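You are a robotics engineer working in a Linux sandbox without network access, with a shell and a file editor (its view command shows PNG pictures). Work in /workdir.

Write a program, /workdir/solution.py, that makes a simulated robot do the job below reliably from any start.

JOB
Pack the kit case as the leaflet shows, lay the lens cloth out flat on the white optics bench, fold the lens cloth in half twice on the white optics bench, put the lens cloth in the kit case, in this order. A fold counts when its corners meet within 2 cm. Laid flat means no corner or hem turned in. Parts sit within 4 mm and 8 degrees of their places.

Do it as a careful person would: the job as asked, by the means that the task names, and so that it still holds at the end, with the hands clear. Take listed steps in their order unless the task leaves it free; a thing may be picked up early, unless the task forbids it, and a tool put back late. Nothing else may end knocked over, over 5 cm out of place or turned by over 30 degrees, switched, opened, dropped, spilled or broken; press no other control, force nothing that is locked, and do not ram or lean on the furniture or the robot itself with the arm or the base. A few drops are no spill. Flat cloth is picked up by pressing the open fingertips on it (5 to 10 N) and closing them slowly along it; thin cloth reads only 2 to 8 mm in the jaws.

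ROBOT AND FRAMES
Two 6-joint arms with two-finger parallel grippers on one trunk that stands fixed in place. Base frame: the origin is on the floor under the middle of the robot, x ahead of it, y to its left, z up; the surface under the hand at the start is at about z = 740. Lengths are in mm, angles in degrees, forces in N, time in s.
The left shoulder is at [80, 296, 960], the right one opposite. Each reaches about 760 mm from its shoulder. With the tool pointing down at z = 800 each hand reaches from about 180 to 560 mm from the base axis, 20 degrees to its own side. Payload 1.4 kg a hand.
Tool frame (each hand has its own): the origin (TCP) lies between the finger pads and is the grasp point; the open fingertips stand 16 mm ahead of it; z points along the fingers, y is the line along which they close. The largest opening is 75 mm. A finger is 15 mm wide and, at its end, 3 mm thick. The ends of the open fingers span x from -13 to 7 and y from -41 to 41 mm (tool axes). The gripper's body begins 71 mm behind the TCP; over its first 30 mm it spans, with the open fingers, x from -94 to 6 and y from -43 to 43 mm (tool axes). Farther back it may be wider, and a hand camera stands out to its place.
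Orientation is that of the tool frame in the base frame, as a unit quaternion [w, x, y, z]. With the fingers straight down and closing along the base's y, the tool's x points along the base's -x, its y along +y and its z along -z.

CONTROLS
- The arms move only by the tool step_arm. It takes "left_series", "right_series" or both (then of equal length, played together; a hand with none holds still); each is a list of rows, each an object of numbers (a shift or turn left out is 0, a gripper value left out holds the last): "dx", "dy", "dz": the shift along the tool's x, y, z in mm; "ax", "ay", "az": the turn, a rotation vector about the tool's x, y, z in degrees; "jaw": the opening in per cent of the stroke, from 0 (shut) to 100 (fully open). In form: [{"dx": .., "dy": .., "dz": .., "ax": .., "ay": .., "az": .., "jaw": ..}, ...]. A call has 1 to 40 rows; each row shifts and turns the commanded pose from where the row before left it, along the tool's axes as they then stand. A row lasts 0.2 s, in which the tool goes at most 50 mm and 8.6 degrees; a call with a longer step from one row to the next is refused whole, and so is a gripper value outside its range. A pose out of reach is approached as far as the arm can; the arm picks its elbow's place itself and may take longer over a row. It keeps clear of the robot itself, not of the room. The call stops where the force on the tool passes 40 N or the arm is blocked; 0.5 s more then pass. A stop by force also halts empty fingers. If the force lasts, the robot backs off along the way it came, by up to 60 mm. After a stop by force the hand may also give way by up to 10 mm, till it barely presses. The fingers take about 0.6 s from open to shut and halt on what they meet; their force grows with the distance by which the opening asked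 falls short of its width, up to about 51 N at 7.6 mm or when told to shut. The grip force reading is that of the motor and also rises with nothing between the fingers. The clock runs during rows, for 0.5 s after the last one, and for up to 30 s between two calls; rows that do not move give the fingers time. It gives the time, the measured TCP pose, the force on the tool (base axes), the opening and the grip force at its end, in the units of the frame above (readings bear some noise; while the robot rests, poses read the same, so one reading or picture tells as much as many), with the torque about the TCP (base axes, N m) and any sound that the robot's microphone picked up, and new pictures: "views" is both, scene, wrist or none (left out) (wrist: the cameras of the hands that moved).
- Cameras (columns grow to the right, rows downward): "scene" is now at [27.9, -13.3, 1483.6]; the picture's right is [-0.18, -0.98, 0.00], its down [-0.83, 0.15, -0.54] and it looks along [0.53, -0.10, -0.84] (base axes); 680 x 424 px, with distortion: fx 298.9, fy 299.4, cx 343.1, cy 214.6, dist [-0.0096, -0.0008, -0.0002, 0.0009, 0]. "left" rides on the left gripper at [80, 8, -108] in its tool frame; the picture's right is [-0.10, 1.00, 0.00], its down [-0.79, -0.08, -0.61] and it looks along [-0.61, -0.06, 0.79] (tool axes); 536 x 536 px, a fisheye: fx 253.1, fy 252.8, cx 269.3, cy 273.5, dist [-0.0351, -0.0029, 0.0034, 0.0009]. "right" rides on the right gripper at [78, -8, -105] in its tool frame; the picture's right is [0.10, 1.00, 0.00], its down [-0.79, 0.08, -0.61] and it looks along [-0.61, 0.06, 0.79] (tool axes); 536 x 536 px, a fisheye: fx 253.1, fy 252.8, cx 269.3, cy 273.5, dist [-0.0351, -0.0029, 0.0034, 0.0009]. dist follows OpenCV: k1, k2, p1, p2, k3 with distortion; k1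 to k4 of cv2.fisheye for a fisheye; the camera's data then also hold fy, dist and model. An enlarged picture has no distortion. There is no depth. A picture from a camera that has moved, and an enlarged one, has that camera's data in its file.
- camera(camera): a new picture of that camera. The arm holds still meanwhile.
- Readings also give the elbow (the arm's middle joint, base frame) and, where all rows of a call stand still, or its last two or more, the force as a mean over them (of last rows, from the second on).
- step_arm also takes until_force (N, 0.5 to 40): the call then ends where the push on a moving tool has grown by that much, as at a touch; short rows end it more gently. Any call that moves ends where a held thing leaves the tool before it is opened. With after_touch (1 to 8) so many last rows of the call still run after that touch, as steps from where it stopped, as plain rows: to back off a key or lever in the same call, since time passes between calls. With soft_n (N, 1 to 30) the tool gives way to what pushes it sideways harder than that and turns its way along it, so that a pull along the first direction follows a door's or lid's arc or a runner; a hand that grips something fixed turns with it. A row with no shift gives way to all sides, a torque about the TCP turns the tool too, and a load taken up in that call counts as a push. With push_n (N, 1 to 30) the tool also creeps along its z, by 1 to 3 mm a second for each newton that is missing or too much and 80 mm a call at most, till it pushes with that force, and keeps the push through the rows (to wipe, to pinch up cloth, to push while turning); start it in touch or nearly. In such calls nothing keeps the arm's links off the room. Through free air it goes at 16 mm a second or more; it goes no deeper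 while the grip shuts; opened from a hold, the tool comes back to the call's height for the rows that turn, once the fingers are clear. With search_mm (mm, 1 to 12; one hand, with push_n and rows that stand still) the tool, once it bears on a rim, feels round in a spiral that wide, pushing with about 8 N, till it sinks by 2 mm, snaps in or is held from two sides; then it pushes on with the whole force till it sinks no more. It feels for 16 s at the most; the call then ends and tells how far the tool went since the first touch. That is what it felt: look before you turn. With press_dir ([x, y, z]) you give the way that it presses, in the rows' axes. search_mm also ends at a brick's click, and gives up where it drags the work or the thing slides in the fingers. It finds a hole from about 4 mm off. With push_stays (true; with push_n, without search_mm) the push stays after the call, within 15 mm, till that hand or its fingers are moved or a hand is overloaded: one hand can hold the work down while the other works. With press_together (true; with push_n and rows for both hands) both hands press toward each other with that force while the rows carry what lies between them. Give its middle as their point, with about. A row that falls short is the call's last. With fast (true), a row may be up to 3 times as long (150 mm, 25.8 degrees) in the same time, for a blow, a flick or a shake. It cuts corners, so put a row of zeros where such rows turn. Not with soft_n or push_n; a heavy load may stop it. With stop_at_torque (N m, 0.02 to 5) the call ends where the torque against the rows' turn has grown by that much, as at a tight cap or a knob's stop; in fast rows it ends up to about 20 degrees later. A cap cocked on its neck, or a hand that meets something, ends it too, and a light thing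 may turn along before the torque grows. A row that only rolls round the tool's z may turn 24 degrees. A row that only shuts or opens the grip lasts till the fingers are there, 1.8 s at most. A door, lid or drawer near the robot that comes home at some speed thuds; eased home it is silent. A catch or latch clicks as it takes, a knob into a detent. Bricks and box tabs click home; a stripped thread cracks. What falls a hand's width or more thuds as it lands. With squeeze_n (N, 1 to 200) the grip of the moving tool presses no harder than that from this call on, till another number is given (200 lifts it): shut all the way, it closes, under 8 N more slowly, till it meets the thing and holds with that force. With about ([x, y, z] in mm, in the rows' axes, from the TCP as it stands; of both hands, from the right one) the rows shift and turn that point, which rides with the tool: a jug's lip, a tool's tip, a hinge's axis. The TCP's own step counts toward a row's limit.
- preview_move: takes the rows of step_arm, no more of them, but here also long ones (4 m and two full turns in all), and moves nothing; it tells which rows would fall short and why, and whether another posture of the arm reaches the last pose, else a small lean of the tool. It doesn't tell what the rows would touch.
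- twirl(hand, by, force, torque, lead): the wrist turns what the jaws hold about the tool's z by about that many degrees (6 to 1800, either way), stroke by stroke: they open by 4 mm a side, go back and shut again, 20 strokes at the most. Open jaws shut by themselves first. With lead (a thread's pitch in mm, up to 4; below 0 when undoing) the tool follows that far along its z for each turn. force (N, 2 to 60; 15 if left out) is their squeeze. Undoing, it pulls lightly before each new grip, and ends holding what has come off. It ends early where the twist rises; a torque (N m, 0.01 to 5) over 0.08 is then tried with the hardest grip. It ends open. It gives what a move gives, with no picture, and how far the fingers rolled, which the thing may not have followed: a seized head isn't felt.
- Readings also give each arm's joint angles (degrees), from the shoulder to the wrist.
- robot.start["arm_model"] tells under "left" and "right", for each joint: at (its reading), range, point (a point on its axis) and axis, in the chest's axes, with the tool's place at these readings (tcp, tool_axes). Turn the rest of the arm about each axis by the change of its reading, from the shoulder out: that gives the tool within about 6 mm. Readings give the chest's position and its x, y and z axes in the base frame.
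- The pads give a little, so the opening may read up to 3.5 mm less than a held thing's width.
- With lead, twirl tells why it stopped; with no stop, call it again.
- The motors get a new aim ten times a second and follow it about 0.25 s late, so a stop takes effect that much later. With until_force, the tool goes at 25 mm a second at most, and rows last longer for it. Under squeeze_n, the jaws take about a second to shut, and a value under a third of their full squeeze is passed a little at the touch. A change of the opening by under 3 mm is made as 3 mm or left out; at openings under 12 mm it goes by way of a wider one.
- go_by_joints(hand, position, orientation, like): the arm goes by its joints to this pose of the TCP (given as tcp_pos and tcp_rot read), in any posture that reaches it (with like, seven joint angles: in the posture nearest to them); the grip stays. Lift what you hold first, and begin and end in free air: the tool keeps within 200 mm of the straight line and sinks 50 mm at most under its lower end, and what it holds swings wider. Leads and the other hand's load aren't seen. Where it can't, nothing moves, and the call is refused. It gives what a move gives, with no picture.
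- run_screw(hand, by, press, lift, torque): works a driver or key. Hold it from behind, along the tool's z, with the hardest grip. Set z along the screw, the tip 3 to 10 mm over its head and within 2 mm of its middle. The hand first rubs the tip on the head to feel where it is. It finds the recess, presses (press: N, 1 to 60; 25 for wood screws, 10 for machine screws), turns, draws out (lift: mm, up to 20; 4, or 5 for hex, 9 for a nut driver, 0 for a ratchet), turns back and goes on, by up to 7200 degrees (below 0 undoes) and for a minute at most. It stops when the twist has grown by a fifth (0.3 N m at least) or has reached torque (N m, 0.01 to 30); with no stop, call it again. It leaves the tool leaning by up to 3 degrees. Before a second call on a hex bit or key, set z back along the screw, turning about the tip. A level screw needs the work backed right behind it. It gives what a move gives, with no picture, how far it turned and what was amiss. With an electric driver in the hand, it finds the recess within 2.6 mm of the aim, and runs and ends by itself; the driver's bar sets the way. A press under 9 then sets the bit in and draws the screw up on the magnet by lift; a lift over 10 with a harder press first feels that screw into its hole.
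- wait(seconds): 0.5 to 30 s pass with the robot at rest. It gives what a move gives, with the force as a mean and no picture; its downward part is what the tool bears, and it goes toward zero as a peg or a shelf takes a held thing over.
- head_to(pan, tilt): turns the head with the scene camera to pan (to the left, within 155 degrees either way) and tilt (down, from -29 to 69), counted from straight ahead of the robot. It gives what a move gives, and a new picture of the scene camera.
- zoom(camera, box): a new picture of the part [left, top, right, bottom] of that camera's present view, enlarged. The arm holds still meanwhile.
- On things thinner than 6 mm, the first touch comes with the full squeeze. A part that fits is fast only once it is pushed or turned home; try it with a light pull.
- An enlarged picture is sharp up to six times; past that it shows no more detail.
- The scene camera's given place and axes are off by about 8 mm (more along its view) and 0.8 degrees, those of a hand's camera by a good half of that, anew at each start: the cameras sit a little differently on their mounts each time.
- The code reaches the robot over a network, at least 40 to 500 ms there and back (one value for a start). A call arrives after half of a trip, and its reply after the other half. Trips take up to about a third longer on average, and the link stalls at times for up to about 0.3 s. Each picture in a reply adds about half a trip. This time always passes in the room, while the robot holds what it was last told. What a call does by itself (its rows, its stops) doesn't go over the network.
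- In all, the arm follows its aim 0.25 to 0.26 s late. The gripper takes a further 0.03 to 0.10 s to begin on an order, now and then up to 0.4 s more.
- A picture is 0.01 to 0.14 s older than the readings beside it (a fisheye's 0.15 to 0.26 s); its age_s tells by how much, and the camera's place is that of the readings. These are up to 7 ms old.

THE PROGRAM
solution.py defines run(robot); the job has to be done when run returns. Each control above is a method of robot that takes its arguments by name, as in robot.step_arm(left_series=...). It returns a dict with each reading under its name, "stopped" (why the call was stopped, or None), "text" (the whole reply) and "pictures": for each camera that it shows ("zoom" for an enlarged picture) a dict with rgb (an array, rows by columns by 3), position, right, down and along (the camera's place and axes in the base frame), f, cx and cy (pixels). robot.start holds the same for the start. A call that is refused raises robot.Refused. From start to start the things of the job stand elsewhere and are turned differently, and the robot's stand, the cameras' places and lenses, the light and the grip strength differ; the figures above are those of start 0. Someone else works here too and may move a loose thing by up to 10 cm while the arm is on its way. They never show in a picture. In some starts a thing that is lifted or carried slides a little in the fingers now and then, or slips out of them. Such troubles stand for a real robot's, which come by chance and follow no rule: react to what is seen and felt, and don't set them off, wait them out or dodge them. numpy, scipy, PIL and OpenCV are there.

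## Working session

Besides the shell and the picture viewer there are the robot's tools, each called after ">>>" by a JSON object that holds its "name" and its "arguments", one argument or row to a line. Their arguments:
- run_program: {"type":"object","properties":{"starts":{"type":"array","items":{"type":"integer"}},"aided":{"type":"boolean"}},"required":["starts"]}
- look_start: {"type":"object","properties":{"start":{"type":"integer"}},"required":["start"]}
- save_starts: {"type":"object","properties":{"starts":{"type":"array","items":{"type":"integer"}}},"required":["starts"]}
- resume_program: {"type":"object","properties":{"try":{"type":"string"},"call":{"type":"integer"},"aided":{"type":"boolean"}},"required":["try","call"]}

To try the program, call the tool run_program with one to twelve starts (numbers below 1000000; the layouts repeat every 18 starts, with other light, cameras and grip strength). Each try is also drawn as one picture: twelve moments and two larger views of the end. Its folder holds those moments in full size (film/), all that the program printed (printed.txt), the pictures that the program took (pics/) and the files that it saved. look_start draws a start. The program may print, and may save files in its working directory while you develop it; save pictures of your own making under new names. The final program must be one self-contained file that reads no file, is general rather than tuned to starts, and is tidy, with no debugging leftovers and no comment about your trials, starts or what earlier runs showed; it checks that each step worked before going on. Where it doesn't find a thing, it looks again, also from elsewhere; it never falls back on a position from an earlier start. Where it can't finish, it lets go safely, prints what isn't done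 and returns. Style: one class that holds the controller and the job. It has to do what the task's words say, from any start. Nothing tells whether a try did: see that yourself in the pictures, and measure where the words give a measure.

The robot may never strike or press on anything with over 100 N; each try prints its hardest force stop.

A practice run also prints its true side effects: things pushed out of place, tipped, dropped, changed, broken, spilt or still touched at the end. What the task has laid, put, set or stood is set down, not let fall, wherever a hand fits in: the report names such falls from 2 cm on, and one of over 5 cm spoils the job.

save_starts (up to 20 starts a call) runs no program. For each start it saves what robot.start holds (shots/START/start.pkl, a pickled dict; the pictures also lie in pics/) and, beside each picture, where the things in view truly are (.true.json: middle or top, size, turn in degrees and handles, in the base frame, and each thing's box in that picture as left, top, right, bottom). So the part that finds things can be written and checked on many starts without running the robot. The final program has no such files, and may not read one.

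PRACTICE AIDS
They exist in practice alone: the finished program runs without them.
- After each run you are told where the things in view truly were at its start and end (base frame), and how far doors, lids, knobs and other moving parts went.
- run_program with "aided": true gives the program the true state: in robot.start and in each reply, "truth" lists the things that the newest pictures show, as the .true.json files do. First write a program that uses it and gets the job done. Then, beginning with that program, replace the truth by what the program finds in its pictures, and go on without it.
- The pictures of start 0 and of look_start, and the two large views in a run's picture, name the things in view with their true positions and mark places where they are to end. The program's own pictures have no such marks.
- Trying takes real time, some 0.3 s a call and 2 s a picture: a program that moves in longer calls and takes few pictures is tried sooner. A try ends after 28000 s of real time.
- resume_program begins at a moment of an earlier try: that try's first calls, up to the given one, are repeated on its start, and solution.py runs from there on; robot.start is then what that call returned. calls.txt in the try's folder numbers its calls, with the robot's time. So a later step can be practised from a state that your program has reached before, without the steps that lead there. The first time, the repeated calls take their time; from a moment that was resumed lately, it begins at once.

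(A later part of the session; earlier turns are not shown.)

```bash
cd /workdir; cat src/40_pack.py
```

```text
    # ------------------------------------------------------------------ packing the parts

    def seat(self, name):
        base, place = SEATS[name]
        return self.pose(base) @ frame(place)

    def off_seat(self, name):
        return length(apply(self.pose(name), HEIGHT[name] * UP) - apply(self.seat(name), HEIGHT[name] * UP))

    def holding(self, name, goal):
        """The pose of the hand that holds a part when the part is at the goal."""
        return goal @ inverse(self.pose(name)) @ self.pose(self.things[name][0])

    def ease(self, hand, pose, body, ignore):
        """How comfortably a hand gets down to this pose; below 0 it cannot."""
        leeway = min(self.leeway(hand, pose), self.leeway(hand, shifted(pose, 60 * UP)))
        if leeway < 0 or apply(pose, body)[:, 2].min() < BENCH:
            return -1
        room = min(self.clearance(apply(pose, body) + lift * UP, ignore) for lift in (0, 25, 60))
        swing = abs(wrap(heading(pose[:3, 1]) - 90 - np.degrees(joints(hand, pose)[0])))
        return -1 if room < 1 else 100 + min(leeway, 30) + 4 * min(room, 12) - 0.3 * swing

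    def best_turn(self, hand, name, in_hand, goal):
        """The goal, turned as the part's symmetry allows so that it suits the hand best, and how well it does."""
        body, ignore = self.hand_points(hand, girth(name, in_hand) + 14), (name, "case", SEATS[name][0])
        step = 360 if lying(goal) else 90 if name == "camera" else 15
        goals = [frame(goal[:3, 3], turn(yaw * UP) @ goal[:3, :3]) for yaw in range(0, 360, step)]
        scores = [self.ease(hand, option @ inverse(in_hand), body, ignore) for option in goals]
        return goals[np.argmax(scores)], max(scores)

    def grasps(self, name):
        """Tool poses, each with its tilt, in which the fingers fit round a part."""
        part = self.pose(name)
        if lying(part):
            yaws, tilts = heading(part[:3, 2]) + np.arange(0, 360, 90), (-45, -20, 0, 20, 32, 45)
        else:
            yaws = heading(part[:3, 0]) + np.arange(0, 360, 90 if name == "camera" else 15)
            tilts = (-8, 2, 12, 22, 32, 42)
        for yaw, tilt in itertools.product(yaws, tilts):
            axes = tool_axes(yaw, tilt)
            position = apply(part, 26 * lying(part) * UP) - axes @ [-2, 0, 8]
            if not lying(part):
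                position[2] = part[2, 3] + (3 if name in CAPS else 25) - (axes @ [7, 0, 16])[2]
            yield frame(position, axes), tilt

    def choose_grasp(self, hand, name, goal):
        """The tool pose in which to grasp a part so that it can be set down at the goal, or None."""
        easiest = {}
        for grasp, tilt in self.grasps(name):
            if slack(hand, grasp) < -19:
                continue
            in_hand = inverse(grasp) @ self.pose(name)
            score = self.ease(hand, grasp, self.hand_points(hand, girth(name, in_hand) + 22), (name,))
            kind = tilt, round(in_hand[0, 2])
            if score > easiest.get(kind, [0])[0]:
                easiest[kind] = score, grasp
        best, best_score = None, 0
        for (tilt, _), (score, grasp) in easiest.items():
            at_goal = self.best_turn(hand, name, inverse(grasp) @ self.pose(name), goal)[1]
            if at_goal > 0 and score + at_goal - 0.7 * abs(tilt - 12) > best_score:
                best, best_score = grasp, score + at_goal - 0.7 * abs(tilt - 12)
        return best

    def route(self, hand, target, body, ignore, floor):
        """Poses on the straight way to the target, each as low as the things below it and the floor allow."""
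        start = self.pose(hand)
        count = int(max(length(np.array(gap(start, target))) / [25, 8])) + 2
        poses = [blend(start, target, share) for share in np.linspace(0, 1, count)]
        heights = []
        for pose in poses:
            points, z = apply(pose, body) - pose[2, 3] * UP, floor
            while self.clearance(points + z * UP, ignore) < 24 and z < floor + 75:
                z += 5
            heights.append(z)
        heights = ndimage.maximum_filter1d(heights, 3)
        poses = [frame(at_height(pose[:3, 3], z), pose[:3, :3]) for pose, z in zip(poses, heights)]
        for pose in poses[1:-1]:
            while pose[0, 3] > 300 and (self.clearance(apply(pose, body), self.things) < 15 or slack(hand, pose) < -17):
                pose[0, 3] -= 10
        return poses + [target]

    def pick(self, hand, name, grasp):
        """Grasps a part, watching it with the hand's camera on the way down."""
        offset, hover = inverse(self.pose(name)) @ grasp, shifted(grasp, 60 * UP)
        self.girth, self.taken_from = girth(name, inverse(offset)), self.pose(name)
        wide = self.girth + 22
        way = self.route(hand, hover, self.hand_points(hand, wide), (), max(hover[2, 3], min(self.place(hand)[2], 880)))
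        for lift in (60, 32, 0):
            target = shifted(self.pose(name) @ offset, lift * UP)
            if lift == 60:
                reply = self.travel({hand: way}, jaw=wide, views="wrist")
            else:
                reply = self.travel({hand: [target]}, pace=10, relative=lift == 0, views="wrist")
            self.doubt(name, [0.7, 0.7, 0, 0, 0, 0])
            if self.observe(self.view(reply, hand), draws=2 * (lift == 60)).get(name, 0) < 0.5:
                raise Setback("the %s is not where it was" % name)
        if self.place(hand)[2] - target[2, 3] > 5:
            raise Setback("the hand did not get down to the " + name)
        self.grip([hand], self.girth + 12, self.girth + 4, 0, 0, squeeze_n=30)
        if abs(self.opening(hand) - self.girth + 1.5) > 4:
            raise Setback("the %s was not grasped squarely" % name)
        in_hand = inverse(self.pose(hand)) @ self.pose(name)
        in_hand[:3, :3], in_hand[1, 3] = offset[:3, :3].T, -HEIGHT[name] / 2 * offset[2, 1]
        self.put(name, self.pose(hand) @ in_hand, [1.5, 1, 2, 1.5, 1.5, 0.5], hand)
        self.handled.add(name)
        reply = self.rise([hand], self.place(hand)[2] + 15, pace=8, views="wrist")
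        self.observe(self.view(reply, hand), draws=2)
        self.check_hold(hand, name)

    def check_hold(self, hand, name):
        if self.opening(hand) < self.girth - 4.5:
            raise Setback("the %s slipped in the fingers" % name)

    def carry(self, hand, name, goal):
        """Carries a part, low over the bench, to a goal pose."""
        in_hand = inverse(self.pose(hand)) @ self.pose(name)
        load = apply(in_hand, np.r_[ring(20, 0), ring(10, 0), ring(20, HEIGHT[name])])
        body = np.r_[self.hand_points(hand, self.girth), load]
        target = self.holding(name, goal)
        floor = BENCH + 14 - (load @ target[2, :3]).min()
        self.travel({hand: self.route(hand, target, body, (name,), floor)}, pace=26)
        self.check_hold(hand, name)

    def inspect_hold(self, hand, name):
        """Sees from two sides how a part sits in the fingers, and that the case is where it was."""
        for spread in (1, 6):
            self.doubt(name, spread * np.array([1, 1, 1.5, 1.5, 1.5, 0.3]))
            views = self.picture(hand), self.close_up(self.place(name) + box((-70, 70), (-120, 120), (-30, 50)))
            near, far = (self.observe(view, draws=2 * spread) for view in views)
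            self.check_hold(hand, name)
            held = near.get(name, 0) > (0.6 if far.get(name, 1) > 0.6 else 0.85)
            if held and max(near.get("case", 0), far.get("case", 0)) > 0.6:
                return
        raise Setback("the %s or the case is not as expected" % name)

    def touch_down(self, hand, name, goal):
        """Lowers a held part to a pose. Friction bends the way alike each time, so a miss is aimed off."""
        pose, bias = self.holding(name, goal), np.zeros(3)
        for _ in range(5):
            self.go(hand, shifted(pose, bias + 11 * UP), shifted(pose, bias - UP), pace=4)
            self.check_hold(hand, name)
            miss = (self.place(name) - goal[:3, 3]) * [1, 1, 0]
            if length(miss) < 0.8:
                break
            bias -= 0.7 * miss

    def release(self, hand, name, pose, parent=None):
        self.grip([hand], self.girth + 4, self.girth + 14)
        self.put(name, pose, [1.5, 1.5, 1.5, 2, 2, 2] if parent else [2, 2, 0, 0, 0, 3], parent)
        self.rise([hand], self.place(hand)[2] + 55, pace=12)

    def insert(self, hand, name):
        """Brings a held part over its seat, lowers it in and lets go."""
        goal = self.best_turn(hand, name, inverse(self.pose(hand)) @ self.pose(name), self.seat(name))[0]
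        turned, depth, aside = inverse(self.seat(name)) @ goal, DEPTH[name], np.array([0.6 * (name in CAPS), 0, 0])
        self.carry(hand, name, shifted(goal, (depth + 22) * UP))
        for attempt in range(6):
            self.inspect_hold(hand, name)
            goal = self.seat(name) @ turned
            self.touch_down(hand, name, shifted(goal, depth * UP + aside))
            foot = (inverse(self.pose(hand)) @ self.pose(name))[:3, 3]
            home = shifted(self.pose(hand), (goal[2, 3] - self.place(name)[2]) * UP)
            if name in CAPS:
                self.press({hand: shifted(home, [1.2, 0, 2])}, foot, [9, 9, 1])
                miss = (self.place(name) - goal[:3, 3] - 0.7) * [1, 1, 0]
                if name in self.clicked or length(miss) < 2.3:
                    break
                aside -= 0.7 * miss
            else:
                self.go(hand, shifted(home, (depth - 12) * UP), pace=3, relative=True)
                if self.place(name)[2] - goal[2, 3] < depth - 6:
                    self.go(hand, home, pace=4, relative=True)
                    self.press({hand: home}, foot, [3, 0.5])
                    break
                aside = 1.3 * (attempt > 0) * toward(90 * attempt + 90)
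            self.travel({hand: [shifted(home, (depth + 16) * UP)]}, pace=6)
        else:
            raise Setback("the %s did not go in" % name)
        self.check_hold(hand, name)
        self.release(hand, name, goal, SEATS[name][0])

    def press_home(self, name, forces, aside=(0, 0, 0)):
        """Presses on a part's top with shut fingertips, harder and harder, till it clicks."""
        hand, tip = "right", np.array([4, 0, 16])
        top = apply(self.pose(name), HEIGHT[name] * UP) + aside
        for tilt in (10, 15, 20, 25, 30):
            axes = tool_axes(heading(top - SHOULDER * [1, -1, 1]), tilt)
            pose = frame(top - axes @ tip, axes)
            if self.leeway(hand, pose) > 20:
                break
        self.travel({hand: [shifted(pose, 35 * UP)]}, jaw=0, rest=2)
        self.travel({hand: [shifted(pose, 6 * UP)]}, pace=8, relative=True)
        for force in forces:
            reply = self.press({hand: pose}, tip, [force], rest=1)
            if reply["stopped"] or name in self.clicked:
                break
        if not reply["stopped"]:
            self.press({hand: pose}, tip, [force / 2, 0])
        self.rise([hand], top[2] + 55, pace=12)

    def misfit(self, name):
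        """How far a part is seen to be from its seat, in mm."""
        self.doubt(name, [1, 1, 1, 2, 2, 1])
        seat = self.seat(name)[:3, 3]
        axes = tool_axes(heading(seat - SHOULDER * [1, -1, 1]), 22)
        reply = self.travel({"right": [frame(at_height(seat, BENCH + 135), axes)]}, jaw=70, views="wrist")
        views = self.view(reply, "right"), self.close_up(seat + box((-70, 70), (-110, 110), (0, 50)))
        if max([self.observe(view, draws=2).get(name, 0) for view in views]) < 0.6:
            return np.inf
        return self.off_seat(name)

    def free_spot(self, hand, name):
        """A place on the bench for a part, rather on this hand's side, where the hand can lean either way."""
        spots = grid(np.arange(260, 600, 20), np.arange(-240, 241, 20)).reshape(-1, 3)
        cloth = spots[sample(coloured(self.scene, "cloth"), self.project(self.scene, spots), 0)]
        wish = self.random.normal([390, 90 * SIDE[hand], BENCH], [35, 45, 0])
        def room(spot):
            from_cloth = length(cloth - spot).min(initial=70)
            return min(self.clearance(spot[None], (name,)), from_cloth, spot[0] - self.front_edge)
        return max(spots, key=lambda spot: room(spot) - 0.3 * length(spot - wish))

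    def set_down(self, hand, name, spot):
        """Stands a held part on the bench."""
        goal = self.best_turn(hand, name, inverse(self.pose(hand)) @ self.pose(name), spot)[0]
        self.carry(hand, name, shifted(goal, 14 * UP))
        self.go(hand, self.holding(name, shifted(goal, -3 * UP)), pace=4)
        self.release(hand, name, goal)

    def bring_near(self, name):
        """Stands a part where the right hand gets at it well, or lays it there if it cannot be stood up at once."""
        part = self.pose(name)
        stances = [frame(axes=turn(yaw * UP)) for yaw in (40, 70, 10, 25, 55, 85)]
        if lying(part):
            stances += [frame(WIDTH[name] / 2 * UP, turn((yaw - heading(part[:3, 2])) * UP) @ part[:3, :3])
                        for yaw in (180, 140, 220, 100, 260)]
        for stance, hand in itertools.product(stances, ("right", "left")):
            goal = shifted(stance, self.free_spot(hand if lying(part) else "right", name))
            grasp = self.choose_grasp(hand, name, goal)
            if grasp is not None:
                self.park([OTHER[hand]])
                self.pick(hand, name, grasp)
                self.set_down(hand, name, goal)
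                return self.look_for(name)
        raise Setback("no hand can grasp the " + name)

    def fetch(self, name):
        """Takes a part into the right hand, in such a way that it can go into its seat."""
        for _ in range(4):
            grasp = None if lying(self.pose(name)) else self.choose_grasp("right", name, self.seat(name))
            if grasp is not None:
                return self.pick("right", name, grasp)
            self.bring_near(name)
        raise Setback("the right hand cannot grasp the " + name)

    def pack(self, name):
        """Gets one part into its seat and sees that it is there."""
        if name not in self.things:
            self.look_for(name)
        self.at_work = name
        if self.off_seat(name) > 3 and name not in self.clicked:
            self.fetch(name)
            self.insert("right", name)
        misfit = self.misfit(name)
        for attempt in range(3):
            if misfit > 5 or misfit < 3 and (name in self.clicked or name not in CAPS):
                break
            forces = (3, 10, 15, 20, 24, 27) if name in CAPS else (3, 8)
            self.press_home(name, forces, 5 * (attempt > 0) * toward(120 * attempt))
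            misfit = self.misfit(name)
        if misfit > 3 and name not in self.clicked:
            raise Setback("the %s is not in its seat" % name)
```

```bash
cd /workdir; cat dev/hist.sh; dev/hist.sh 165 | cut -c1-900; grep -E "^(CLOTH|STEP|CURLS)" runs/165_start180/out.txt | sed -n '18,200p' | sed -E 's/ +/ /g' | cut -c1-120
```

```text
#!/bin/bash
for d in /workdir/runs/$1_*; do echo -n "${d#*start}: "; grep -E "^STEP|^NOTE fold [0-9]|^SETBACK|Error" $d/out.txt | sed -E 's/^STEP ([0-9]+) (...).*/\2/; s/^NOTE fold ([0-9]+).*/FOLD\1/; s/the move was stopped: (stopped in row [0-9]+ )?//; s/^SETBACK Setback: (.{1,45}).*/[\1]/' | tr '\n' ' '; echo; done
179: spr spr spr unc sla sla FOLD191 [INJECTED fold right] spr spr spr spr unc spr FOLD349 sli sto [FORCED] spr spr spr spr unc sla FOLD516     if len(s.log) > n: raise SystemError('enough') SystemError: enough 
180: spr [INJECTED lay None] spr spr unc sla FOLD194 spr spr sla sla FOLD295 spr spr unc sla FOLD394 spr [out of reach] spr spr unc sla FOLD515     if len(s.log) > n: raise SystemError('enough') SystemError: enough 
181: spr [INJECTED trail any] spr spr spr [(left hand): the arm was blocked (hand on som] [(left hand): the arm was blocked (hand on som] [(left hand): the arm was blocked (hand on som] [(left hand): the arm was blocked (hand on som] [(left hand): the arm was blocked (hand on som] [(left hand): the arm was blocked (hand on som] [(left hand): the arm was blocked (hand on som] [(left hand): the arm was blocked (hand on som] [(left hand): the arm was blocked (hand on som] [(left hand): the arm was blocked (hand on som] [(left hand): the arm was blocked (hand on som] [(left hand): the arm was blocked (hand on som] [(left hand): the arm was blocked (hand on som] [(left hand): the arm was blocked (hand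 on som] 
182: [(right hand): the held thing left the tool; t] [no hand can grasp the camera] [no hand can grasp the camera] [no hand can grasp the camera] [no hand can grasp the camera] [no hand can grasp the camera] [no hand can grasp the camera] [no hand can grasp the camera] [no hand can grasp the camera] [no hand can grasp the camera] [no hand can grasp the camera] [no hand can grasp the camera] 
183: spr [out of reach] [out of reach] [out of reach] [out of reach] [out of reach] [out of reach] [out of reach] [out of reach] [out of reach] [out of reach] [out of reach] [out of reach] [out of reach] [out of reach] [out of reach] 
184: spr spr spr sla FOLD180 sli spr spr spr FOLD290 spr spr sla FOLD375 spr spr spr sla FOLD495     if len(s.log) > n: raise SystemError('enough') SystemError: enough 
185: [the lens cap is not where it was] spr [INJECTED lay right] spr spr unc sla FOLD217 sli sto [FORCED] spr spr spr unc sla sla FOLD372 spr spr unc sla FOLD467 sli sto     if len(s.log) > n: raise SystemError('enough') SystemError: enough 
186: [the dust cap is not where it was] spr spr unc spr unc sla FOLD217 [INJECTED turn_over None] spr spr spr unc sla FOLD324 sli sto [FORCED] spr spr sla FOLD434 sli sto 
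CLOTH 236 open 0.57 sides [196 190 93 232] z [ 1 67 2 1] x 255..543
CLOTH 253 open 0.63 sides [195 218 131 296] z [ 8 29 1 1] seen [203 297 194 276] 14 [6 5 3 5] x 372..619
STEP 253 spread
CLOTH 279 open 0.99 sides [290 294 295 293] z [10 1 6 1] seen [294 292 292 294] 6 [1 1 1 2] x 270..593
CURLS 281 [2 1 1 2] [9 0 5 0] spr 4
STEP 281 slant
CLOTH 288 open 0.99 sides [293 295 293 293] z [11 1 6 1] seen [295 295 292 296] 6 [2 1 2 1] x 267..595
STEP 288 slant
CLOTH 295 open 0.98 sides [289 294 294 290] z [13 1 7 1] seen [292 295 292 293] 6 [1 1 2 1] x 264..592
CLOTH 325 open 0.26 sides [33 31 28 32] z [ 6 13 4 1] seen [164 158 164 134] 4 [ 6 8 14 0] x 284..450
STEP 325 spread
CLOTH 341 open 0.49 sides [159 168 142 166] z [53 11 1 14] x 268..491
CLOTH 358 open 0.67 sides [224 294 135 196] z [2 1 8 1] seen [272 304 152 288] 16 [9 9 3 9] x 346..602
STEP 358 spread
CLOTH 375 open 0.98 sides [290 284 288 293] z [ 3 13 1 4] seen [289 293 295 291] 5 [3 1 2 6] x 267..567
CURLS 377 [8 1 2 6] [12 2 3 0] spr 6
STEP 377 uncurl
CLOTH 385 open 0.98 sides [290 286 288 293] z [ 3 12 1 4] seen [288 293 295 291] 4 [1 0 2 6] x 267..567
CURLS 387 [5 0 2 6] [11 2 3 0] unc 6
STEP 387 slant
CLOTH 394 open 0.99 sides [292 289 290 293] z [ 4 11 1 3] seen [290 296 297 293] 4 [2 0 4 5] x 266..564
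CLOTH 424 open 0.28 sides [23 41 5 32] z [ 3 21 4 6] seen [146 160 173 150] 5 [ 3 3 21 9] x 283..455
STEP 424 spread
CLOTH 434 open 0.41 sides [107 182 96 163] z [ 7 42 10 2] x 329..521
CLOTH 462 open 0.45 sides [121 193 144 185] z [ 3 10 11 6] seen [111 206 203 277] 62 [3 2 1 8] x 323..523
STEP 462 spread
CLOTH 478 open 0.91 sides [284 203 289 293] z [1 1 1 1] seen [295 290 296 235] 17 [ 5 2 1 11] x 274..586
STEP 478 spread
CLOTH 496 open 1.00 sides [296 291 287 294] z [ 1 1 14 3] seen [293 294 293 295] 3 [ 3 4 10 0] x 262..563
CURLS 498 [ 3 4 10 0] [ 0 0 13 2] spr 8
STEP 498 uncurl
CLOTH 506 open 0.98 sides [296 288 285 293] z [ 1 1 12 3] seen [293 292 291 295] 3 [3 3 9 1] x 263..562
CURLS 508 [3 3 9 1] [ 0 0 11 2] unc 8
STEP 508 slant
CLOTH 515 open 1.00 sides [295 291 290 294] z [ 1 1 12 3] seen [296 294 293 293] 4 [3 3 8 1] x 263..560
```

```bash
cd /workdir; cat dev/pics.py; sed -n '120,200p' exp/dev.py | cut -c1-220; python3 dev/pics.py 165_180@224 165_180@325 165_180@424 165_184@210 165_184@320 165_184@405 165_185@402 165_185@247 165_186@354
```

```text
exec(open('/workdir/dev/flap.py').read().split("if __name")[0])
ims=[]
for a in sys.argv[1:]:
    run,n=a.split('@'); k,e=load(run.replace('_','_start'),int(n))
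    for key,p in e['r']['pictures'].items():
        im=p['rgb'][...,::-1]; im=cv2.resize(im,(im.shape[1]*400//im.shape[0],400)); cv2.putText(im,a,(5,20),0,.6,(255,0,0),2); ims.append(im)
cv2.imwrite('/workdir/dev/m.png',np.hstack(ims))
        if len(s.log) > n: raise SystemError('enough')
        return _c(s, control, **a)
    Dev.call = call
def stepwise(parts=(0,4,8,20)):
    def play(s, steps, openings, _p=Dev.play, **o):
        if 'squeeze_n' not in o: return _p(s, steps, openings, **o)
        for a,b in zip(parts,parts[1:]):
            for h in steps: s.w(h,'row%d'%a,60)
            r=_p(s,{h:v[a:b] for h,v in steps.items()},openings[a:b],**o)
        for h in steps: s.w(h,'op%.1f'%r[h+'_opening'],60)
        return r
    Dev.play=play
def flat_run(k, *cases, calls=75):
    run, n, *rest = variant(*cases); k.resume('065_start%d' % run if isinstance(run, int) else run, n); limit(n + calls)
    for d in rest: globals().update(d)
    k.put_cloth_away()
def layers(k,tag=''):
    c=np.array(k.T['lens cloth']['own_corners']); c=c[getattr(k,'order',np.argsort(-c[:,2]))]
    out=heading(c.mean(0)-k.T['lens cloth']['centre']) if tag!='lead' else 225; d=(c-c[3])[:3]@turn((out-225)*UP); I=lambda v:' '.join('%d'%x for x in v.round())
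    say('FOLD' if tag!='lead' else 'TURN',len(k.log)-1,tag,I(c[3,:2]),'| x',I(d[:,0]),'| y',I(d[:,1]),'| z',I(d[:,2]),'| pair %.0f max %.0f'%(length(c[0]-c[1]),length(c[:,None]-c).max()))
def _fold(s,sh):
    if 'lens cloth' in s.T:
        c=np.array(s.T['lens cloth']['own_corners']); far,left=((c-c.mean(0))[:,:2]>0).T
        try: s.order=[np.flatnonzero(m)[0] for m in (far&left,~far&left,~far&~left,far&~left)]; say('NOTE fold',len(s.log)-1,'z',c[s.order,2]-740)
        except IndexError: pass
    KitPacker.fold(s,sh)
Dev.fold=_fold
def _turn(s):
    if 'lens cloth' in s.T and hasattr(s,'order'):
        c=np.array(s.T['lens cloth']['own_corners'])[s.order]; say('FOLD1',len(s.log)-1,'inner-outer L',c[1]-c[0],'R',c[2]-c[3],'hem-edge %.0f'%(c[3,0]-s.front_edge))
    s.turning=1
    try: KitPacker.turn_over(s)
    finally: s.turning=0
Dev.turn_over=_turn
def _lead(s,*a,**k):
    KitPacker.lead(s,*a,**k)
    if getattr(s,'turning',0) and 'lens cloth' in s.T: layers(s,'lead')
Dev.lead=_lead
def _look2(s,*a,_f=Dev.look_at_cloth):
    v=_f(s,*a)
    if hasattr(s,'order') and 'lens cloth' in s.T and not getattr(s,'turning',0) and s.T['lens cloth']['lies_open']<.35: layers(s)
    return v
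Dev.look_at_cloth=_look2
def _sight(s,v,cs,r):
    o=KitPacker.sight(s,v,cs,r); say('NOTE sight',*['MISS' if a is b else '%s %.0f f%.0f'%((a.tip-b.tip)[:2].round(),wrap(a.out-b.out),a.flaw) for a,b in zip(o,cs)]); return o
Dev.sight=_sight
def _gather(s,grasps,poses,span,*a):
    say('NOTE land',*['%s %s'%(h[0],(s.tip(h)-apply(poses[h],TIP)).round(1)) for h in poses]); return KitPacker.gather(s,grasps,poses,span,*a)
Dev.gather=_gather

for _n in ('slant','slide','stow','spread','uncurl'):
    def _f(s,*a,_o=getattr(Dev,_n),_n=_n): say('STEP',len(s.log)-1,_n); return _o(s,*a)
    setattr(Dev,_n,_f)

def _bg(s,v,name,g):
    Dev.observe,o=KitPacker.observe,Dev.observe; t=time.time(); r=KitPacker.best_guess(s,v,name,g); Dev.observe=o
    b=s.belief(); s.restore(r[1]); say('GUESS',len(s.log)-1,name,'%.2f'%r[0],s.errors([name]).get(name),'axis',s.pose(name)[:3,2].round(2),s.things[name][0],'%.0fs'%(time.time()-t)); s.restore(b); return r
Dev.best_guess=_bg
def _fc(s,v,sh):
    c=np.array(s.T['lens cloth']['own_corners']); r=KitPacker.with_curls(s,v,sh)
    say('CURLS',len(s.log)-1,np.round([x.flaw for x in r]).astype(int),np.array([c[np.argmin(length(c-x.tip)),2]-741 for x in sh]).astype(int),s.steps[-1][:3],s.lays); return r
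Dev.with_curls=_fc
def _sn(s,h):
    r=KitPacker.cloth_at_tips(s,h)
    if r>.08: say('SNAG',len(s.log)-1,h,r)
    return r
Dev.cloth_at_tips=_sn
```

```bash
cd /workdir; python3 - <<'P'
import cv2,numpy as np
im=cv2.imread('dev/m.png'); w=im.shape[1]//9
t=[cv2.resize(im[:,i*w:(i+1)*w],(480,300)) for i in range(9)]
cv2.imwrite('dev/m.png',np.vstack([np.hstack(t[i:i+3]) for i in (0,3,6)]))
P
for s in 180 184; do grep -E "^(FOLD|TURN|NOTE fold)" runs/165_start$s/out.txt | sed -E 's/ +/ /g' | cut -c1-110; done
```

```text
NOTE fold 194 z [9. 7. 3. 1.]
FOLD1 203 inner-outer L [-3. 5. 13.] R [-13. 6. 3.] hem-edge 51
TURN 209 lead 299 -16 | x -47 -67 -13 | y 219 206 5 | z 11 -8 3 | pair 30 max 224
TURN 210 lead 299 -16 | x -55 -63 -13 | y 101 76 5 | z 10 -5 3 | pair 30 max 115
TURN 212 lead 300 -17 | x -30 -29 -13 | y 43 16 5 | z 11 -1 0 | pair 30 max 54
TURN 214 lead 300 -17 | x -19 -16 -12 | y 29 3 5 | z 14 1 0 | pair 29 max 37
TURN 216 lead 300 -17 | x -9 -5 -12 | y 21 -5 5 | z 15 1 3 | pair 30 max 30
TURN 218 lead 298 -17 | x -9 -6 -13 | y 21 -5 5 | z 15 1 3 | pair 30 max 30
FOLD 224 298 -17 | x -10 -6 -13 | y 21 -5 5 | z 15 1 3 | pair 30 max 30
NOTE fold 295 z [13. 1. 7. 1.]
FOLD1 304 inner-outer L [-35. -24. -2.] R [ 14. -24. 5.] hem-edge 40
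TURN 310 lead 287 -4 | x -49 -37 14 | y 189 219 -24 | z 1 10 5 | pair 34 max 248
TURN 311 lead 287 -4 | x -42 -51 14 | y 66 98 -24 | z 2 9 5 | pair 34 max 138
TURN 313 lead 287 -4 | x -9 -28 14 | y 10 36 -25 | z 1 10 4 | pair 33 max 74
TURN 315 lead 287 -4 | x 9 -14 14 | y -6 17 -25 | z 6 10 4 | pair 33 max 51
TURN 317 lead 288 -5 | x 26 2 14 | y -19 3 -24 | z 3 12 3 | pair 34 max 34
TURN 319 lead 287 -5 | x 25 1 13 | y -19 3 -24 | z 5 12 3 | pair 33 max 33
FOLD 325 287 -4 | x 25 1 13 | y -20 2 -25 | z 5 12 3 | pair 33 max 33
NOTE fold 394 z [11. 4. 3. 1.]
FOLD1 403 inner-outer L [-5. -4. 4.] R [-3. -2. 3.] hem-edge 48
TURN 409 lead 294 -11 | x -47 -58 -3 | y 214 209 -2 | z 12 -8 3 | pair 23 max 221
TURN 410 lead 294 -11 | x -51 -60 -3 | y 90 76 -2 | z 13 -3 3 | pair 23 max 104
TURN 412 lead 295 -12 | x -26 -29 -4 | y 35 20 -2 | z 14 -3 3 | pair 23 max 46
TURN 414 lead 301 -16 | x -23 -26 -2 | y 31 16 -3 | z 15 -2 2 | pair 23 max 42
TURN 416 lead 311 -22 | x -22 -24 0 | y 30 15 -4 | z 15 -1 2 | pair 22 max 43
TURN 418 lead 310 -22 | x -22 -27 -1 | y 30 16 -4 | z 18 -1 3 | pair 24 max 43
FOLD 424 310 -22 | x -23 -27 -1 | y 29 15 -4 | z 17 -1 2 | pair 23 max 43
NOTE fold 515 z [ 1. 1. 12. 3.]
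NOTE fold 180 z [5. 1. 1. 1.]
FOLD1 191 inner-outer L [ 1. -9. 2.] R [ 1. -2. 1.] hem-edge 38
TURN 197 lead 293 2 | x -63 -55 2 | y 213 211 -3 | z 4 0 1 | pair 9 max 226
TURN 198 lead 293 2 | x -57 -50 2 | y 87 90 -3 | z 11 7 1 | pair 9 max 108
TURN 200 lead 294 1 | x -29 -23 2 | y 32 35 -3 | z 10 4 1 | pair 9 max 48
TURN 202 lead 295 0 | x -16 -11 3 | y 19 23 -4 | z 13 8 0 | pair 8 max 33
TURN 204 lead 295 0 | x 3 7 3 | y 8 13 -4 | z 15 11 0 | pair 8 max 21
TURN 206 lead 294 0 | x 1 6 3 | y 7 12 -4 | z 15 11 0 | pair 8 max 20
FOLD 212 294 0 | x 1 7 4 | y 7 12 -4 | z 15 11 0 | pair 8 max 20
FOLD 223 427 142 | x -1 5 2 | y 6 12 -5 | z 15 11 0 | pair 9 max 20
FOLD 235 438 279 | x -77 -69 126 | y -112 -105 -1 | z 68 59 0 | pair 14 max 241
NOTE fold 290 z [1. 1. 1. 3.]
FOLD1 299 inner-outer L [-16. -15. -1.] R [ 1. -10. -2.] hem-edge 33
TURN 305 lead 290 16 | x -60 -56 1 | y 188 192 -11 | z -17 -14 -2 | pair 6 max 211
TURN 306 lead 290 16 | x -57 -55 1 | y 60 65 -11 | z -7 -7 -2 | pair 5 max 95
TURN 308 lead 295 10 | x -34 -30 4 | y 17 21 -11 | z -4 -4 -4 | pair 6 max 47
TURN 310 lead 302 4 | x -29 -25 6 | y 12 16 -14 | z -3 -3 -3 | pair 6 max 44
TURN 312 lead 305 2 | x -24 -20 6 | y 8 12 -13 | z -2 -1 -2 | pair 6 max 37
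TURN 314 lead 304 1 | x -26 -23 7 | y 10 14 -14 | z 0 0 0 | pair 5 max 41
FOLD 320 305 1 | x -27 -24 6 | y 9 13 -14 | z 0 0 0 | pair 5 max 41
NOTE fold 375 z [1. 8. 9. 1.]
FOLD1 384 inner-outer L [1. 5. 9.] R [-14. 9. 10.] hem-edge 44
TURN 390 lead 302 4 | x -59 -71 -6 | y 222 206 4 | z -1 -11 9 | pair 22 max 230
TURN 391 lead 303 4 | x -66 -68 -6 | y 96 76 4 | z 0 -5 9 | pair 21 max 116
TURN 393 lead 303 3 | x -38 -34 -3 | y 40 21 1 | z 1 0 7 | pair 19 max 55
TURN 395 lead 303 3 | x -21 -15 -3 | y 19 0 0 | z 0 0 1 | pair 20 max 28
TURN 397 lead 304 3 | x -4 5 -4 | y 6 -11 0 | z 7 1 2 | pair 20 max 20
TURN 399 lead 302 3 | x -5 4 -4 | y 6 -11 0 | z 6 0 2 | pair 20 max 20
FOLD 405 302 3 | x -5 4 -4 | y 6 -11 0 | z 6 0 2 | pair 20 max 20
NOTE fold 495 z [1. 1. 6. 1.]
FOLD1 506 inner-outer L [-4. -6. 1.] R [3. 2. 4.] hem-edge 37
TURN 512 lead 291 6 | x -53 -62 4 | y 214 205 2 | z -7 -8 3 | pair 13 max 221
TURN 513 lead 292 6 | x -59 -59 3 | y 90 79 1 | z -3 -3 3 | pair 11 max 109
TURN 515 lead 291 6 | x -26 -23 7 | y 27 17 -2 | z 1 1 8 | pair 10 max 44
TURN 517 lead 292 6 | x -13 -9 7 | y 10 2 -4 | z 4 6 7 | pair 9 max 25
TURN 519 lead 292 5 | x 0 4 7 | y 1 -8 -3 | z 9 9 7 | pair 10 max 13
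```

View /workdir/dev/m.png

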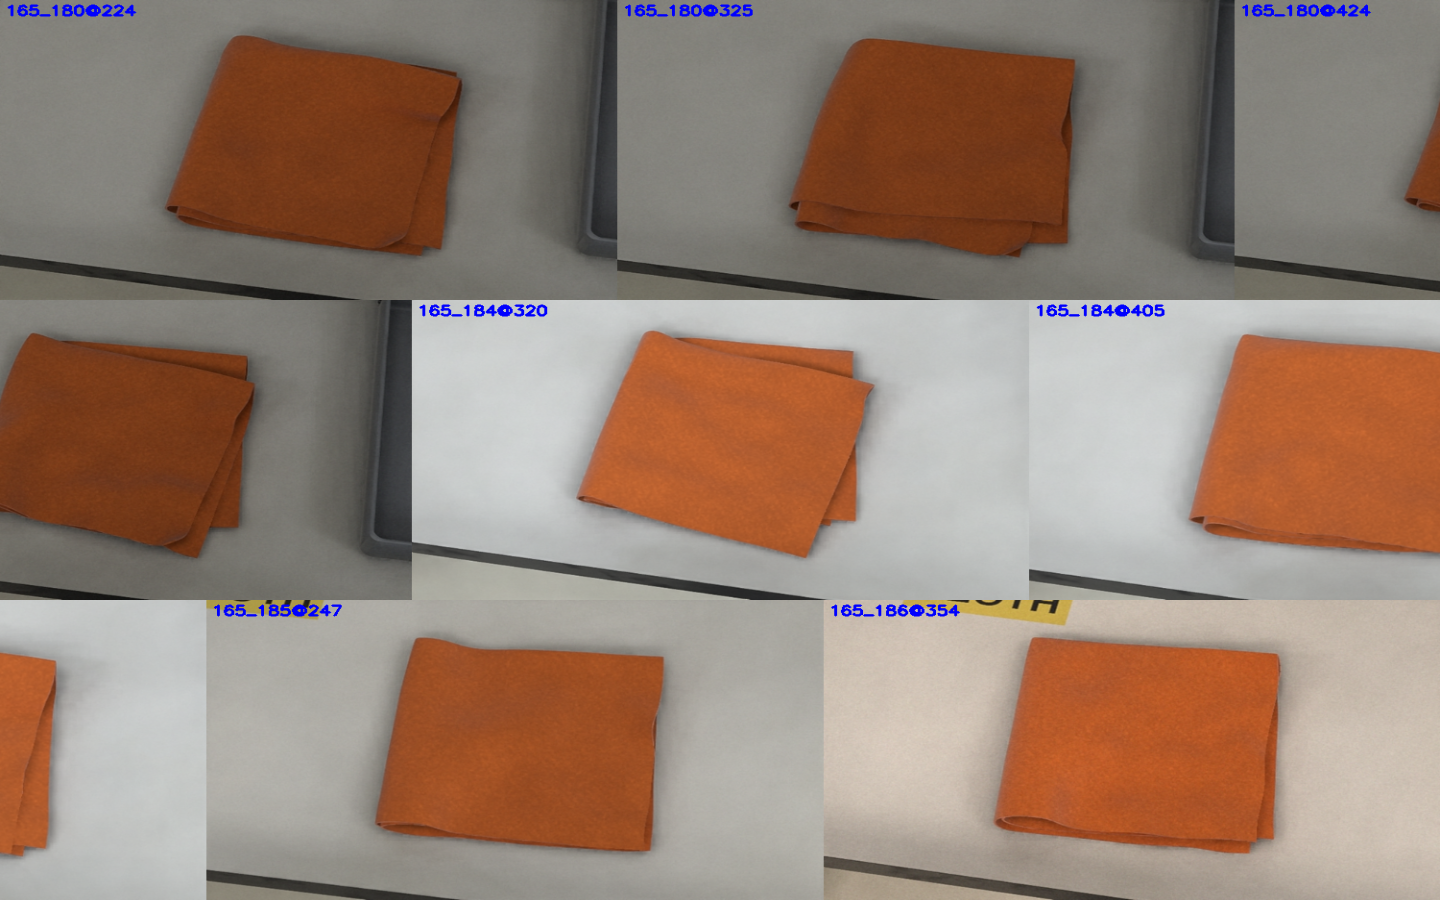

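```bash
cd /workdir; cat src/30_find.py; cat dev/ed.py; sed -n 1,60p src/00_head.py; cat exp/e55.py | head -30; sed -n 1,25p dev/flap.py
```

```text
    # ------------------------------------------------------------------ finding things

    def find_pattern(self, pattern, corner, down):
        """The pose on the bench in which a brightness pattern fits the scene best, and its correlation.

        In the thing's own frame, the pattern's rows begin at corner and follow each other along down.
        """
        shades = np.array([list(map(float, row)) for row in pattern.split()])
        rows, columns = np.indices(shades.shape).reshape(2, -1, 1) + 0.5
        cells = corner + 30 * rows * down - 30 * columns * np.array([0, 1, 0])
        shades = unit(shades.ravel() - shades.mean())
        image = blur(self.scene["rgb"].min(2), 2.5)
        best = (-1, np.array([550, 0, BENCH]), 0)
        for step, count, yaws in ((16, 20, (-20, -7, 7, 20)), (3, 6, range(-8, 9, 2))):
            _, middle, facing = best
            spots = middle + grid(np.arange(-count, count), np.arange(-2 * count, 2 * count), 0).reshape(-1, 3) * step
            for yaw in facing + np.array(yaws):
                seen = sample(image, self.project(self.scene, spots[:, None] + cells @ turn(UP * yaw).T))
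                seen -= seen.mean(1, keepdims=True)
                score = seen @ shades / np.hypot(length(seen), 8 * np.sqrt(len(cells)))
                best = max(best, (score.max(), spots[score.argmax()], yaw), key=lambda entry: entry[0])
        return frame(best[1], turn(UP * best[2])), best[0]

    def find_front_edge(self):
        """Walks from the case toward the robot till the bench's white ends."""
        case = self.place("case")
        view = self.close_up(box((150, case[0]), (case[1] + 150, case[1] + 600), (BENCH,)))
        xs = np.arange(case[0], 150, -1.0)
        pixels = self.project(view, grid(xs, case[1] + np.arange(150, 600, 5)))
        pixels = pixels[:, ~sample(coloured(view, "cloth"), pixels, 0).any(0)]
        profile = np.percentile(sample(view["rgb"].min(2), pixels), 70, axis=1)
        return xs[5 + np.argmax(np.r_[profile[5:-1] < 0.8 * profile[:-6], True])]

    def spot(self, name):
        """Places where the scene picture shows something like this part, the likeliest first."""
        points = self.ground(grid(np.arange(190, 860, 3), np.arange(-720, 720, 3))) + 0.6 * HEIGHT[name] * UP
        pixels = self.project(self.scene, points)
        like, blue, dark = (sample(coloured(self.scene, key), pixels, 0) for key in (name, "camera", "lens"))
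        value = sample(self.scene["hsv"][2], pixels)
        on_foam = self.floor_under(self.on_level(self.scene, pixels, BENCH + FOAM)) == FOAM
        dark &= ~on_foam | (value < 0.7 * np.median(np.r_[value[on_foam], 0]))
        others = [self.place(other) for other in self.things if other != name]
        free = np.all([length((points - other)[..., :2]) > 28 for other in others], 0)
        like = like if name in CAPS else free & (blue | dark)
        gaudy = free & sample(self.scene["hsv"][1] > 0.3, pixels, 0) & ~like
        score = blur(like, 2.5) - 1.5 * blur(like, 10) - blur(gaudy, 10)
        peaks = (score == ndimage.maximum_filter(score, 13)) & (score > 0.12) & in_picture(self.scene, pixels)
        score += blur(blue, 5) * {"camera": 2, "lens": -1}.get(name, 0)
        spots = points[peaks][np.argsort(-score[peaks])]
        return [point for point in spots if not self.hidden(self.scene, point)]

    def best_guess(self, view, name, guesses):
        """Fits a part to a picture from several guesses. Gives the best share of its outline, with its belief."""
        trials = []
        for guess in guesses:
            self.put(name, *guess)
            before = self.belief()
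            trials.append((self.observe(view, [name], 3).get(name, 0), self.belief()))
            self.restore(before)
        return max(trials, key=lambda trial: trial[0])

    def guesses(self, view, name, spot):
        """Poses, with their doubt, that a part seen at a spot may have: standing, cocked on its seat or fallen."""
        foot, pixel, off = self.ground(spot), self.project(view, spot), 10 if self.floor_under(spot) else 5
        feet = [foot] + [self.on_level(view, pixel, foot[2])] * int(self.floor_under(spot) == FOAM)
        for place, yaw in itertools.product(feet, (0, 30, 60) if name == "camera" else (0,)):
            yield frame(place, turn(yaw * UP)), [off, off, 0, 0, 0, 15 * (name == "camera")]
        if name in self.handled and length((foot - self.seat(name)[:3, 3])[:2]) < 45:
            cocked = [frame(3 * toward(way) + UP, turn(20 * toward(way + 90))) for way in range(0, 360, 72)]
            for pose in [frame()] + cocked:
                yield self.seat(name) @ pose, [3, 3, 2, 6, 6, 1], SEATS[name][0]
        if self.handled and name not in CAPS:
            middle = self.on_level(view, pixel, foot[2] + WIDTH[name] / 2)
            for yaw in range(0, 360, 30):
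                yield frame(middle - HEIGHT[name] / 2 * toward(yaw), tool_axes(yaw, 90)), [0, off, off, 12, 0, 0]

    def find_part(self, name):
        """Looks for a part and checks its outline in an enlarged picture."""
        for spot in self.spot(name)[:4] + ([apply(self.seat(name), HEIGHT[name] * UP)] if name in self.handled else []):
            view = self.close_up(self.ground(spot) + box((-50, 50), (-50, 50), (0, 50)))
            share, belief = self.best_guess(view, name, self.guesses(view, name, spot))
            if share > (0.7 if self.floor_under(spot) == FOAM else 0.76):
                self.restore(belief)
                return True
        self.things.pop(name, None)
        return False

    def find_case(self):
        case, _ = self.find_pattern(CASE_PRINT, np.array([178, 135, 30]), np.array([-1, 0, 0]))
        view = self.close_up(apply(case, 1.25 * SHAPES["case"][0]))
        if "case" in self.things and self.observe(view, ["case"]).get("case", 0) > 0.7:
            return True
        self.put("case", case, [6, 6, 0, 0, 0, 3])
        return self.observe(view, ["case"], 4).get("case", 0) > 0.6

    def look_for(self, *names):
        """Finds the leaflet, the case and these parts, turning the head elsewhere if need be."""
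        self.park(SIDE)
        missing = ["case", *names]
        for aside in (0, -250, 250, -100):
            self.face([480, aside, BENCH])
            leaflet, fit = self.find_pattern(LEAFLET_PRINT, 298 * LEAFLET_SLOPE + [0, 210, 0], -LEAFLET_SLOPE)
            if fit > 0.6:
                self.leaflet = leaflet
            if self.leaflet is not None and self.find_case():
                missing = [name for name in missing if name != "case" and not self.find_part(name)]
            if not missing:
                return
        raise Setback("not found: " + ", ".join(missing))

    def survey(self):
        """Finds all things and learns the errors of both arms."""
        self.look_for(*PARTS)
        for hand in SIDE:
            self.park(set(SIDE) - {hand})
            self.calibrate(hand)
        self.look_for()
        self.front_edge = self.find_front_edge()

    def calibrate(self, hand):
        """Shows a hand's camera the things from several poses, from which the filter learns the arm's errors."""
        side = SIDE[hand]
        middle = np.mean([self.place(name) for name in self.things], 0)
        middle[0] = min(middle[0], self.leaflet[0, 3] - 80, 480)
        bearing = heading(middle - SHOULDER * [1, side, 1])
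        known = 0
        for back, height, swing, tilt, roll in ((110, 900, 0, 10, 0), (130, 870, 40, 20, 0), (60, 870, -20, 25, 12),
                                                (150, 850, 10, 0, -12), (50, 920, 45, 15, 10)):
            yaw = bearing + side * swing
            pose = frame(at_height(middle - back * toward(yaw), height), tool_axes(yaw, tilt, roll))
            while slack(hand, pose) < 20 and pose[0, 3] > 250:
                pose = shifted(pose, -10 * toward(bearing))
            view = self.view(self.travel({hand: [pose]}, views="wrist"), hand)
            before = self.belief()
            shares = self.observe(view, draws=6 if known < 2 else 2)
            if known or sum(shares.get(name, 0) > 0.7 for name in self.things) >= min(3, len(self.things)):
                known += 1
            else:
                self.restore(before)
        if known < 2:
            raise Setback("the %s hand's camera did not recognise the things" % hand)
def sub(f,*pairs):
    p='/workdir/src/'+f if not f.startswith('/') else f; s=open(p).read()
    for a,b in zip(pairs[::2],pairs[1::2]):
        assert s.count(a)==1,(s.count(a),a[:80]); s=s.replace(a,b)
    open(p,'w').write(s)
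def meth(f,name,new):
    """replace a whole def (method or function) by new text"""
    import re
    p='/workdir/src/'+f if not f.startswith('/') else f; s=open(p).read()
    m=re.search(r'^( *)(@staticmethod\n *)?def %s\('%name,s,re.M); ind=m.group(1)
    e=re.compile(r'\n\n+(?= {0,%d}\S)'%len(ind)).search(s,m.end())
    end=e.start() if e else len(s.rstrip('\n'))
    s=s[:m.start()]+new.strip('\n')+s[end:] if new.strip() else s[:m.start()]+s[e.end() if e else len(s):]
    open(p,'w').write(s)
import glob
def S(*pairs):
    """replace unique text in whichever src file has it"""
    for a,b in zip(pairs[::2],pairs[1::2]):
        fs=[f for f in glob.glob('/workdir/src/[0-9]*.py') if a in open(f).read()]; assert len(fs)==1,(fs,a[:80]); sub(fs[0],a,b)
def M(name,new):
    fs=[f for f in glob.glob('/workdir/src/[0-9]*.py') if 'def %s('%name in open(f).read()]; assert len(fs)==1,(fs,name); meth(fs[0],name,new)
"""Packs the vision kit, then spreads the lens cloth, folds it twice and stows it in the case.

The arms' readings are off by degrees, so one Kalman filter holds the errors of arms and cameras
together with the poses of all things. It is fed with outlines seen in the pictures.
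Lengths are in mm and angles in degrees, joint angles in radians. Poses are 4 x 4 matrices.
"""
import functools
import itertools
from collections import namedtuple

import cv2
import numpy as np
from scipy import ndimage

BENCH = 740.0
SIDE = {"left": 1, "right": -1}
OTHER = {"left": "right", "right": "left"}
UP = np.array([0.0, 0.0, 1.0])


def unit(v):
    v = np.asarray(v, float)
    return v / (np.linalg.norm(v, axis=-1, keepdims=True) + 1e-12)


def length(v):
    return np.linalg.norm(v, axis=-1)


def heading(v):
    return np.degrees(np.arctan2(v[1], v[0]))


def toward(angle):
    return np.array([np.cos(np.radians(angle)), np.sin(np.radians(angle)), 0.0])


def wrap(angle, period=360.0):
    return (angle + period / 2) % period - period / 2


def crossing(a, along_a, b, along_b):
    """Where two level lines meet."""
    return a + along_a * np.cross(b - a, along_b)[2] / (np.cross(along_a, along_b)[2] + 1e-9)


def line_through(points):
    """A point on, and the direction of, the level line that fits these points best."""
    dx, dy, x, y = cv2.fitLine(points[:, :2].astype(np.float32), cv2.DIST_L1, 0, 0.01, 0.01).ravel()
    return np.array([x, y, points[0, 2]]), np.array([dx, dy, 0.0])


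def area(loop):
    return cv2.contourArea(loop[:, :2].astype(np.float32))


def stretch(loop, first, last):
    """The points of a closed outline from one index on to another."""
    return np.roll(loop, -first, 0)[:max((last - first) % len(loop), 8)]

CASES=[('154_start122',47,{'G':34}),('154_start120',46,{'G':34})]
def main(k):
    run,n,g=variant(*CASES); globals().update(g); k.resume(run,n); name=k.at_work; k.handled.add(name); limit(n+110); k.girth=G
    if g.get('stop',k.robot.start.get('stopped')): k.traces={'right':np.zeros((2,0,3))}; k.aim['right']=k.read_pose('right')
    say('NOTE result',any(k.succeeds(k.free_hands,functools.partial(k.pack,name)) for _ in range(2)))
import sys,pickle,glob,re
exec(''.join(open(f).read() for f in sorted(glob.glob('/workdir/src/[0-9]*.py'))))
np.set_printoptions(precision=0,suppress=True)
def load(run,n,L={}):
    if run not in L: L.clear(); L[run]=pickle.load(open('/workdir/runs/%s/log.pkl'%run,'rb'))
    l=L[run]; k=KitPacker.__new__(KitPacker); k.__dict__.update(pickle.loads(l[n]['state']))
    k.reply=next(e['r'] for e in l[n::-1] if 'left_tcp_pos' in e['r'])
    return k,l[n]
def top(k,v,at,sc=4,size=(400,400),marks=True):
    H,W=size; u=k.project(v,grid(at[0]-(np.arange(H)-H/2)/sc,at[1]-(np.arange(W)-W/2)/sc,742)).astype(np.float32)
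    im=cv2.remap(v['rgb'][...,::-1].copy(),u[...,0],u[...,1],cv2.INTER_CUBIC); px=lambda p:(int(W/2-(p[1]-at[1])*sc),int(H/2-(p[0]-at[0])*sc))
    return im,px
def truth(k): return (np.array(k.T['lens cloth']['own_corners'])+(k.place('case')-k.T['kit case']['centre'])*[1,1,0])[k.order]
if __name__=='__main__':
    ims=[]
    for run in sys.argv[1:]:
        t=open('/workdir/runs/%s/out.txt'%run).read().split('\n'); i=[j for j,l in enumerate(t) if 'NOTE sight' in l][0]; n=int(t[i-1].split()[1])
        k,e=load(run,n); v=k.view(e['r'],'scene','zoom'); c=truth(k); im,px=top(k,v,c.mean(0),3)
        for i,p in enumerate(c): cv2.circle(im,px(k.on_level(v,k.project(v,p),742)),3,[(255,0,0),(0,255,0),(255,255,0),(255,0,255)][i],-1)
        cv2.putText(im,run,(5,20),0,.6,(255,0,0),2); ims.append(im)
    while len(ims)%4: ims.append(ims[0]*0)
    cv2.imwrite('/workdir/dev/m.png',np.vstack([np.hstack(ims[i:i+4]) for i in range(0,len(ims),4)]))
```

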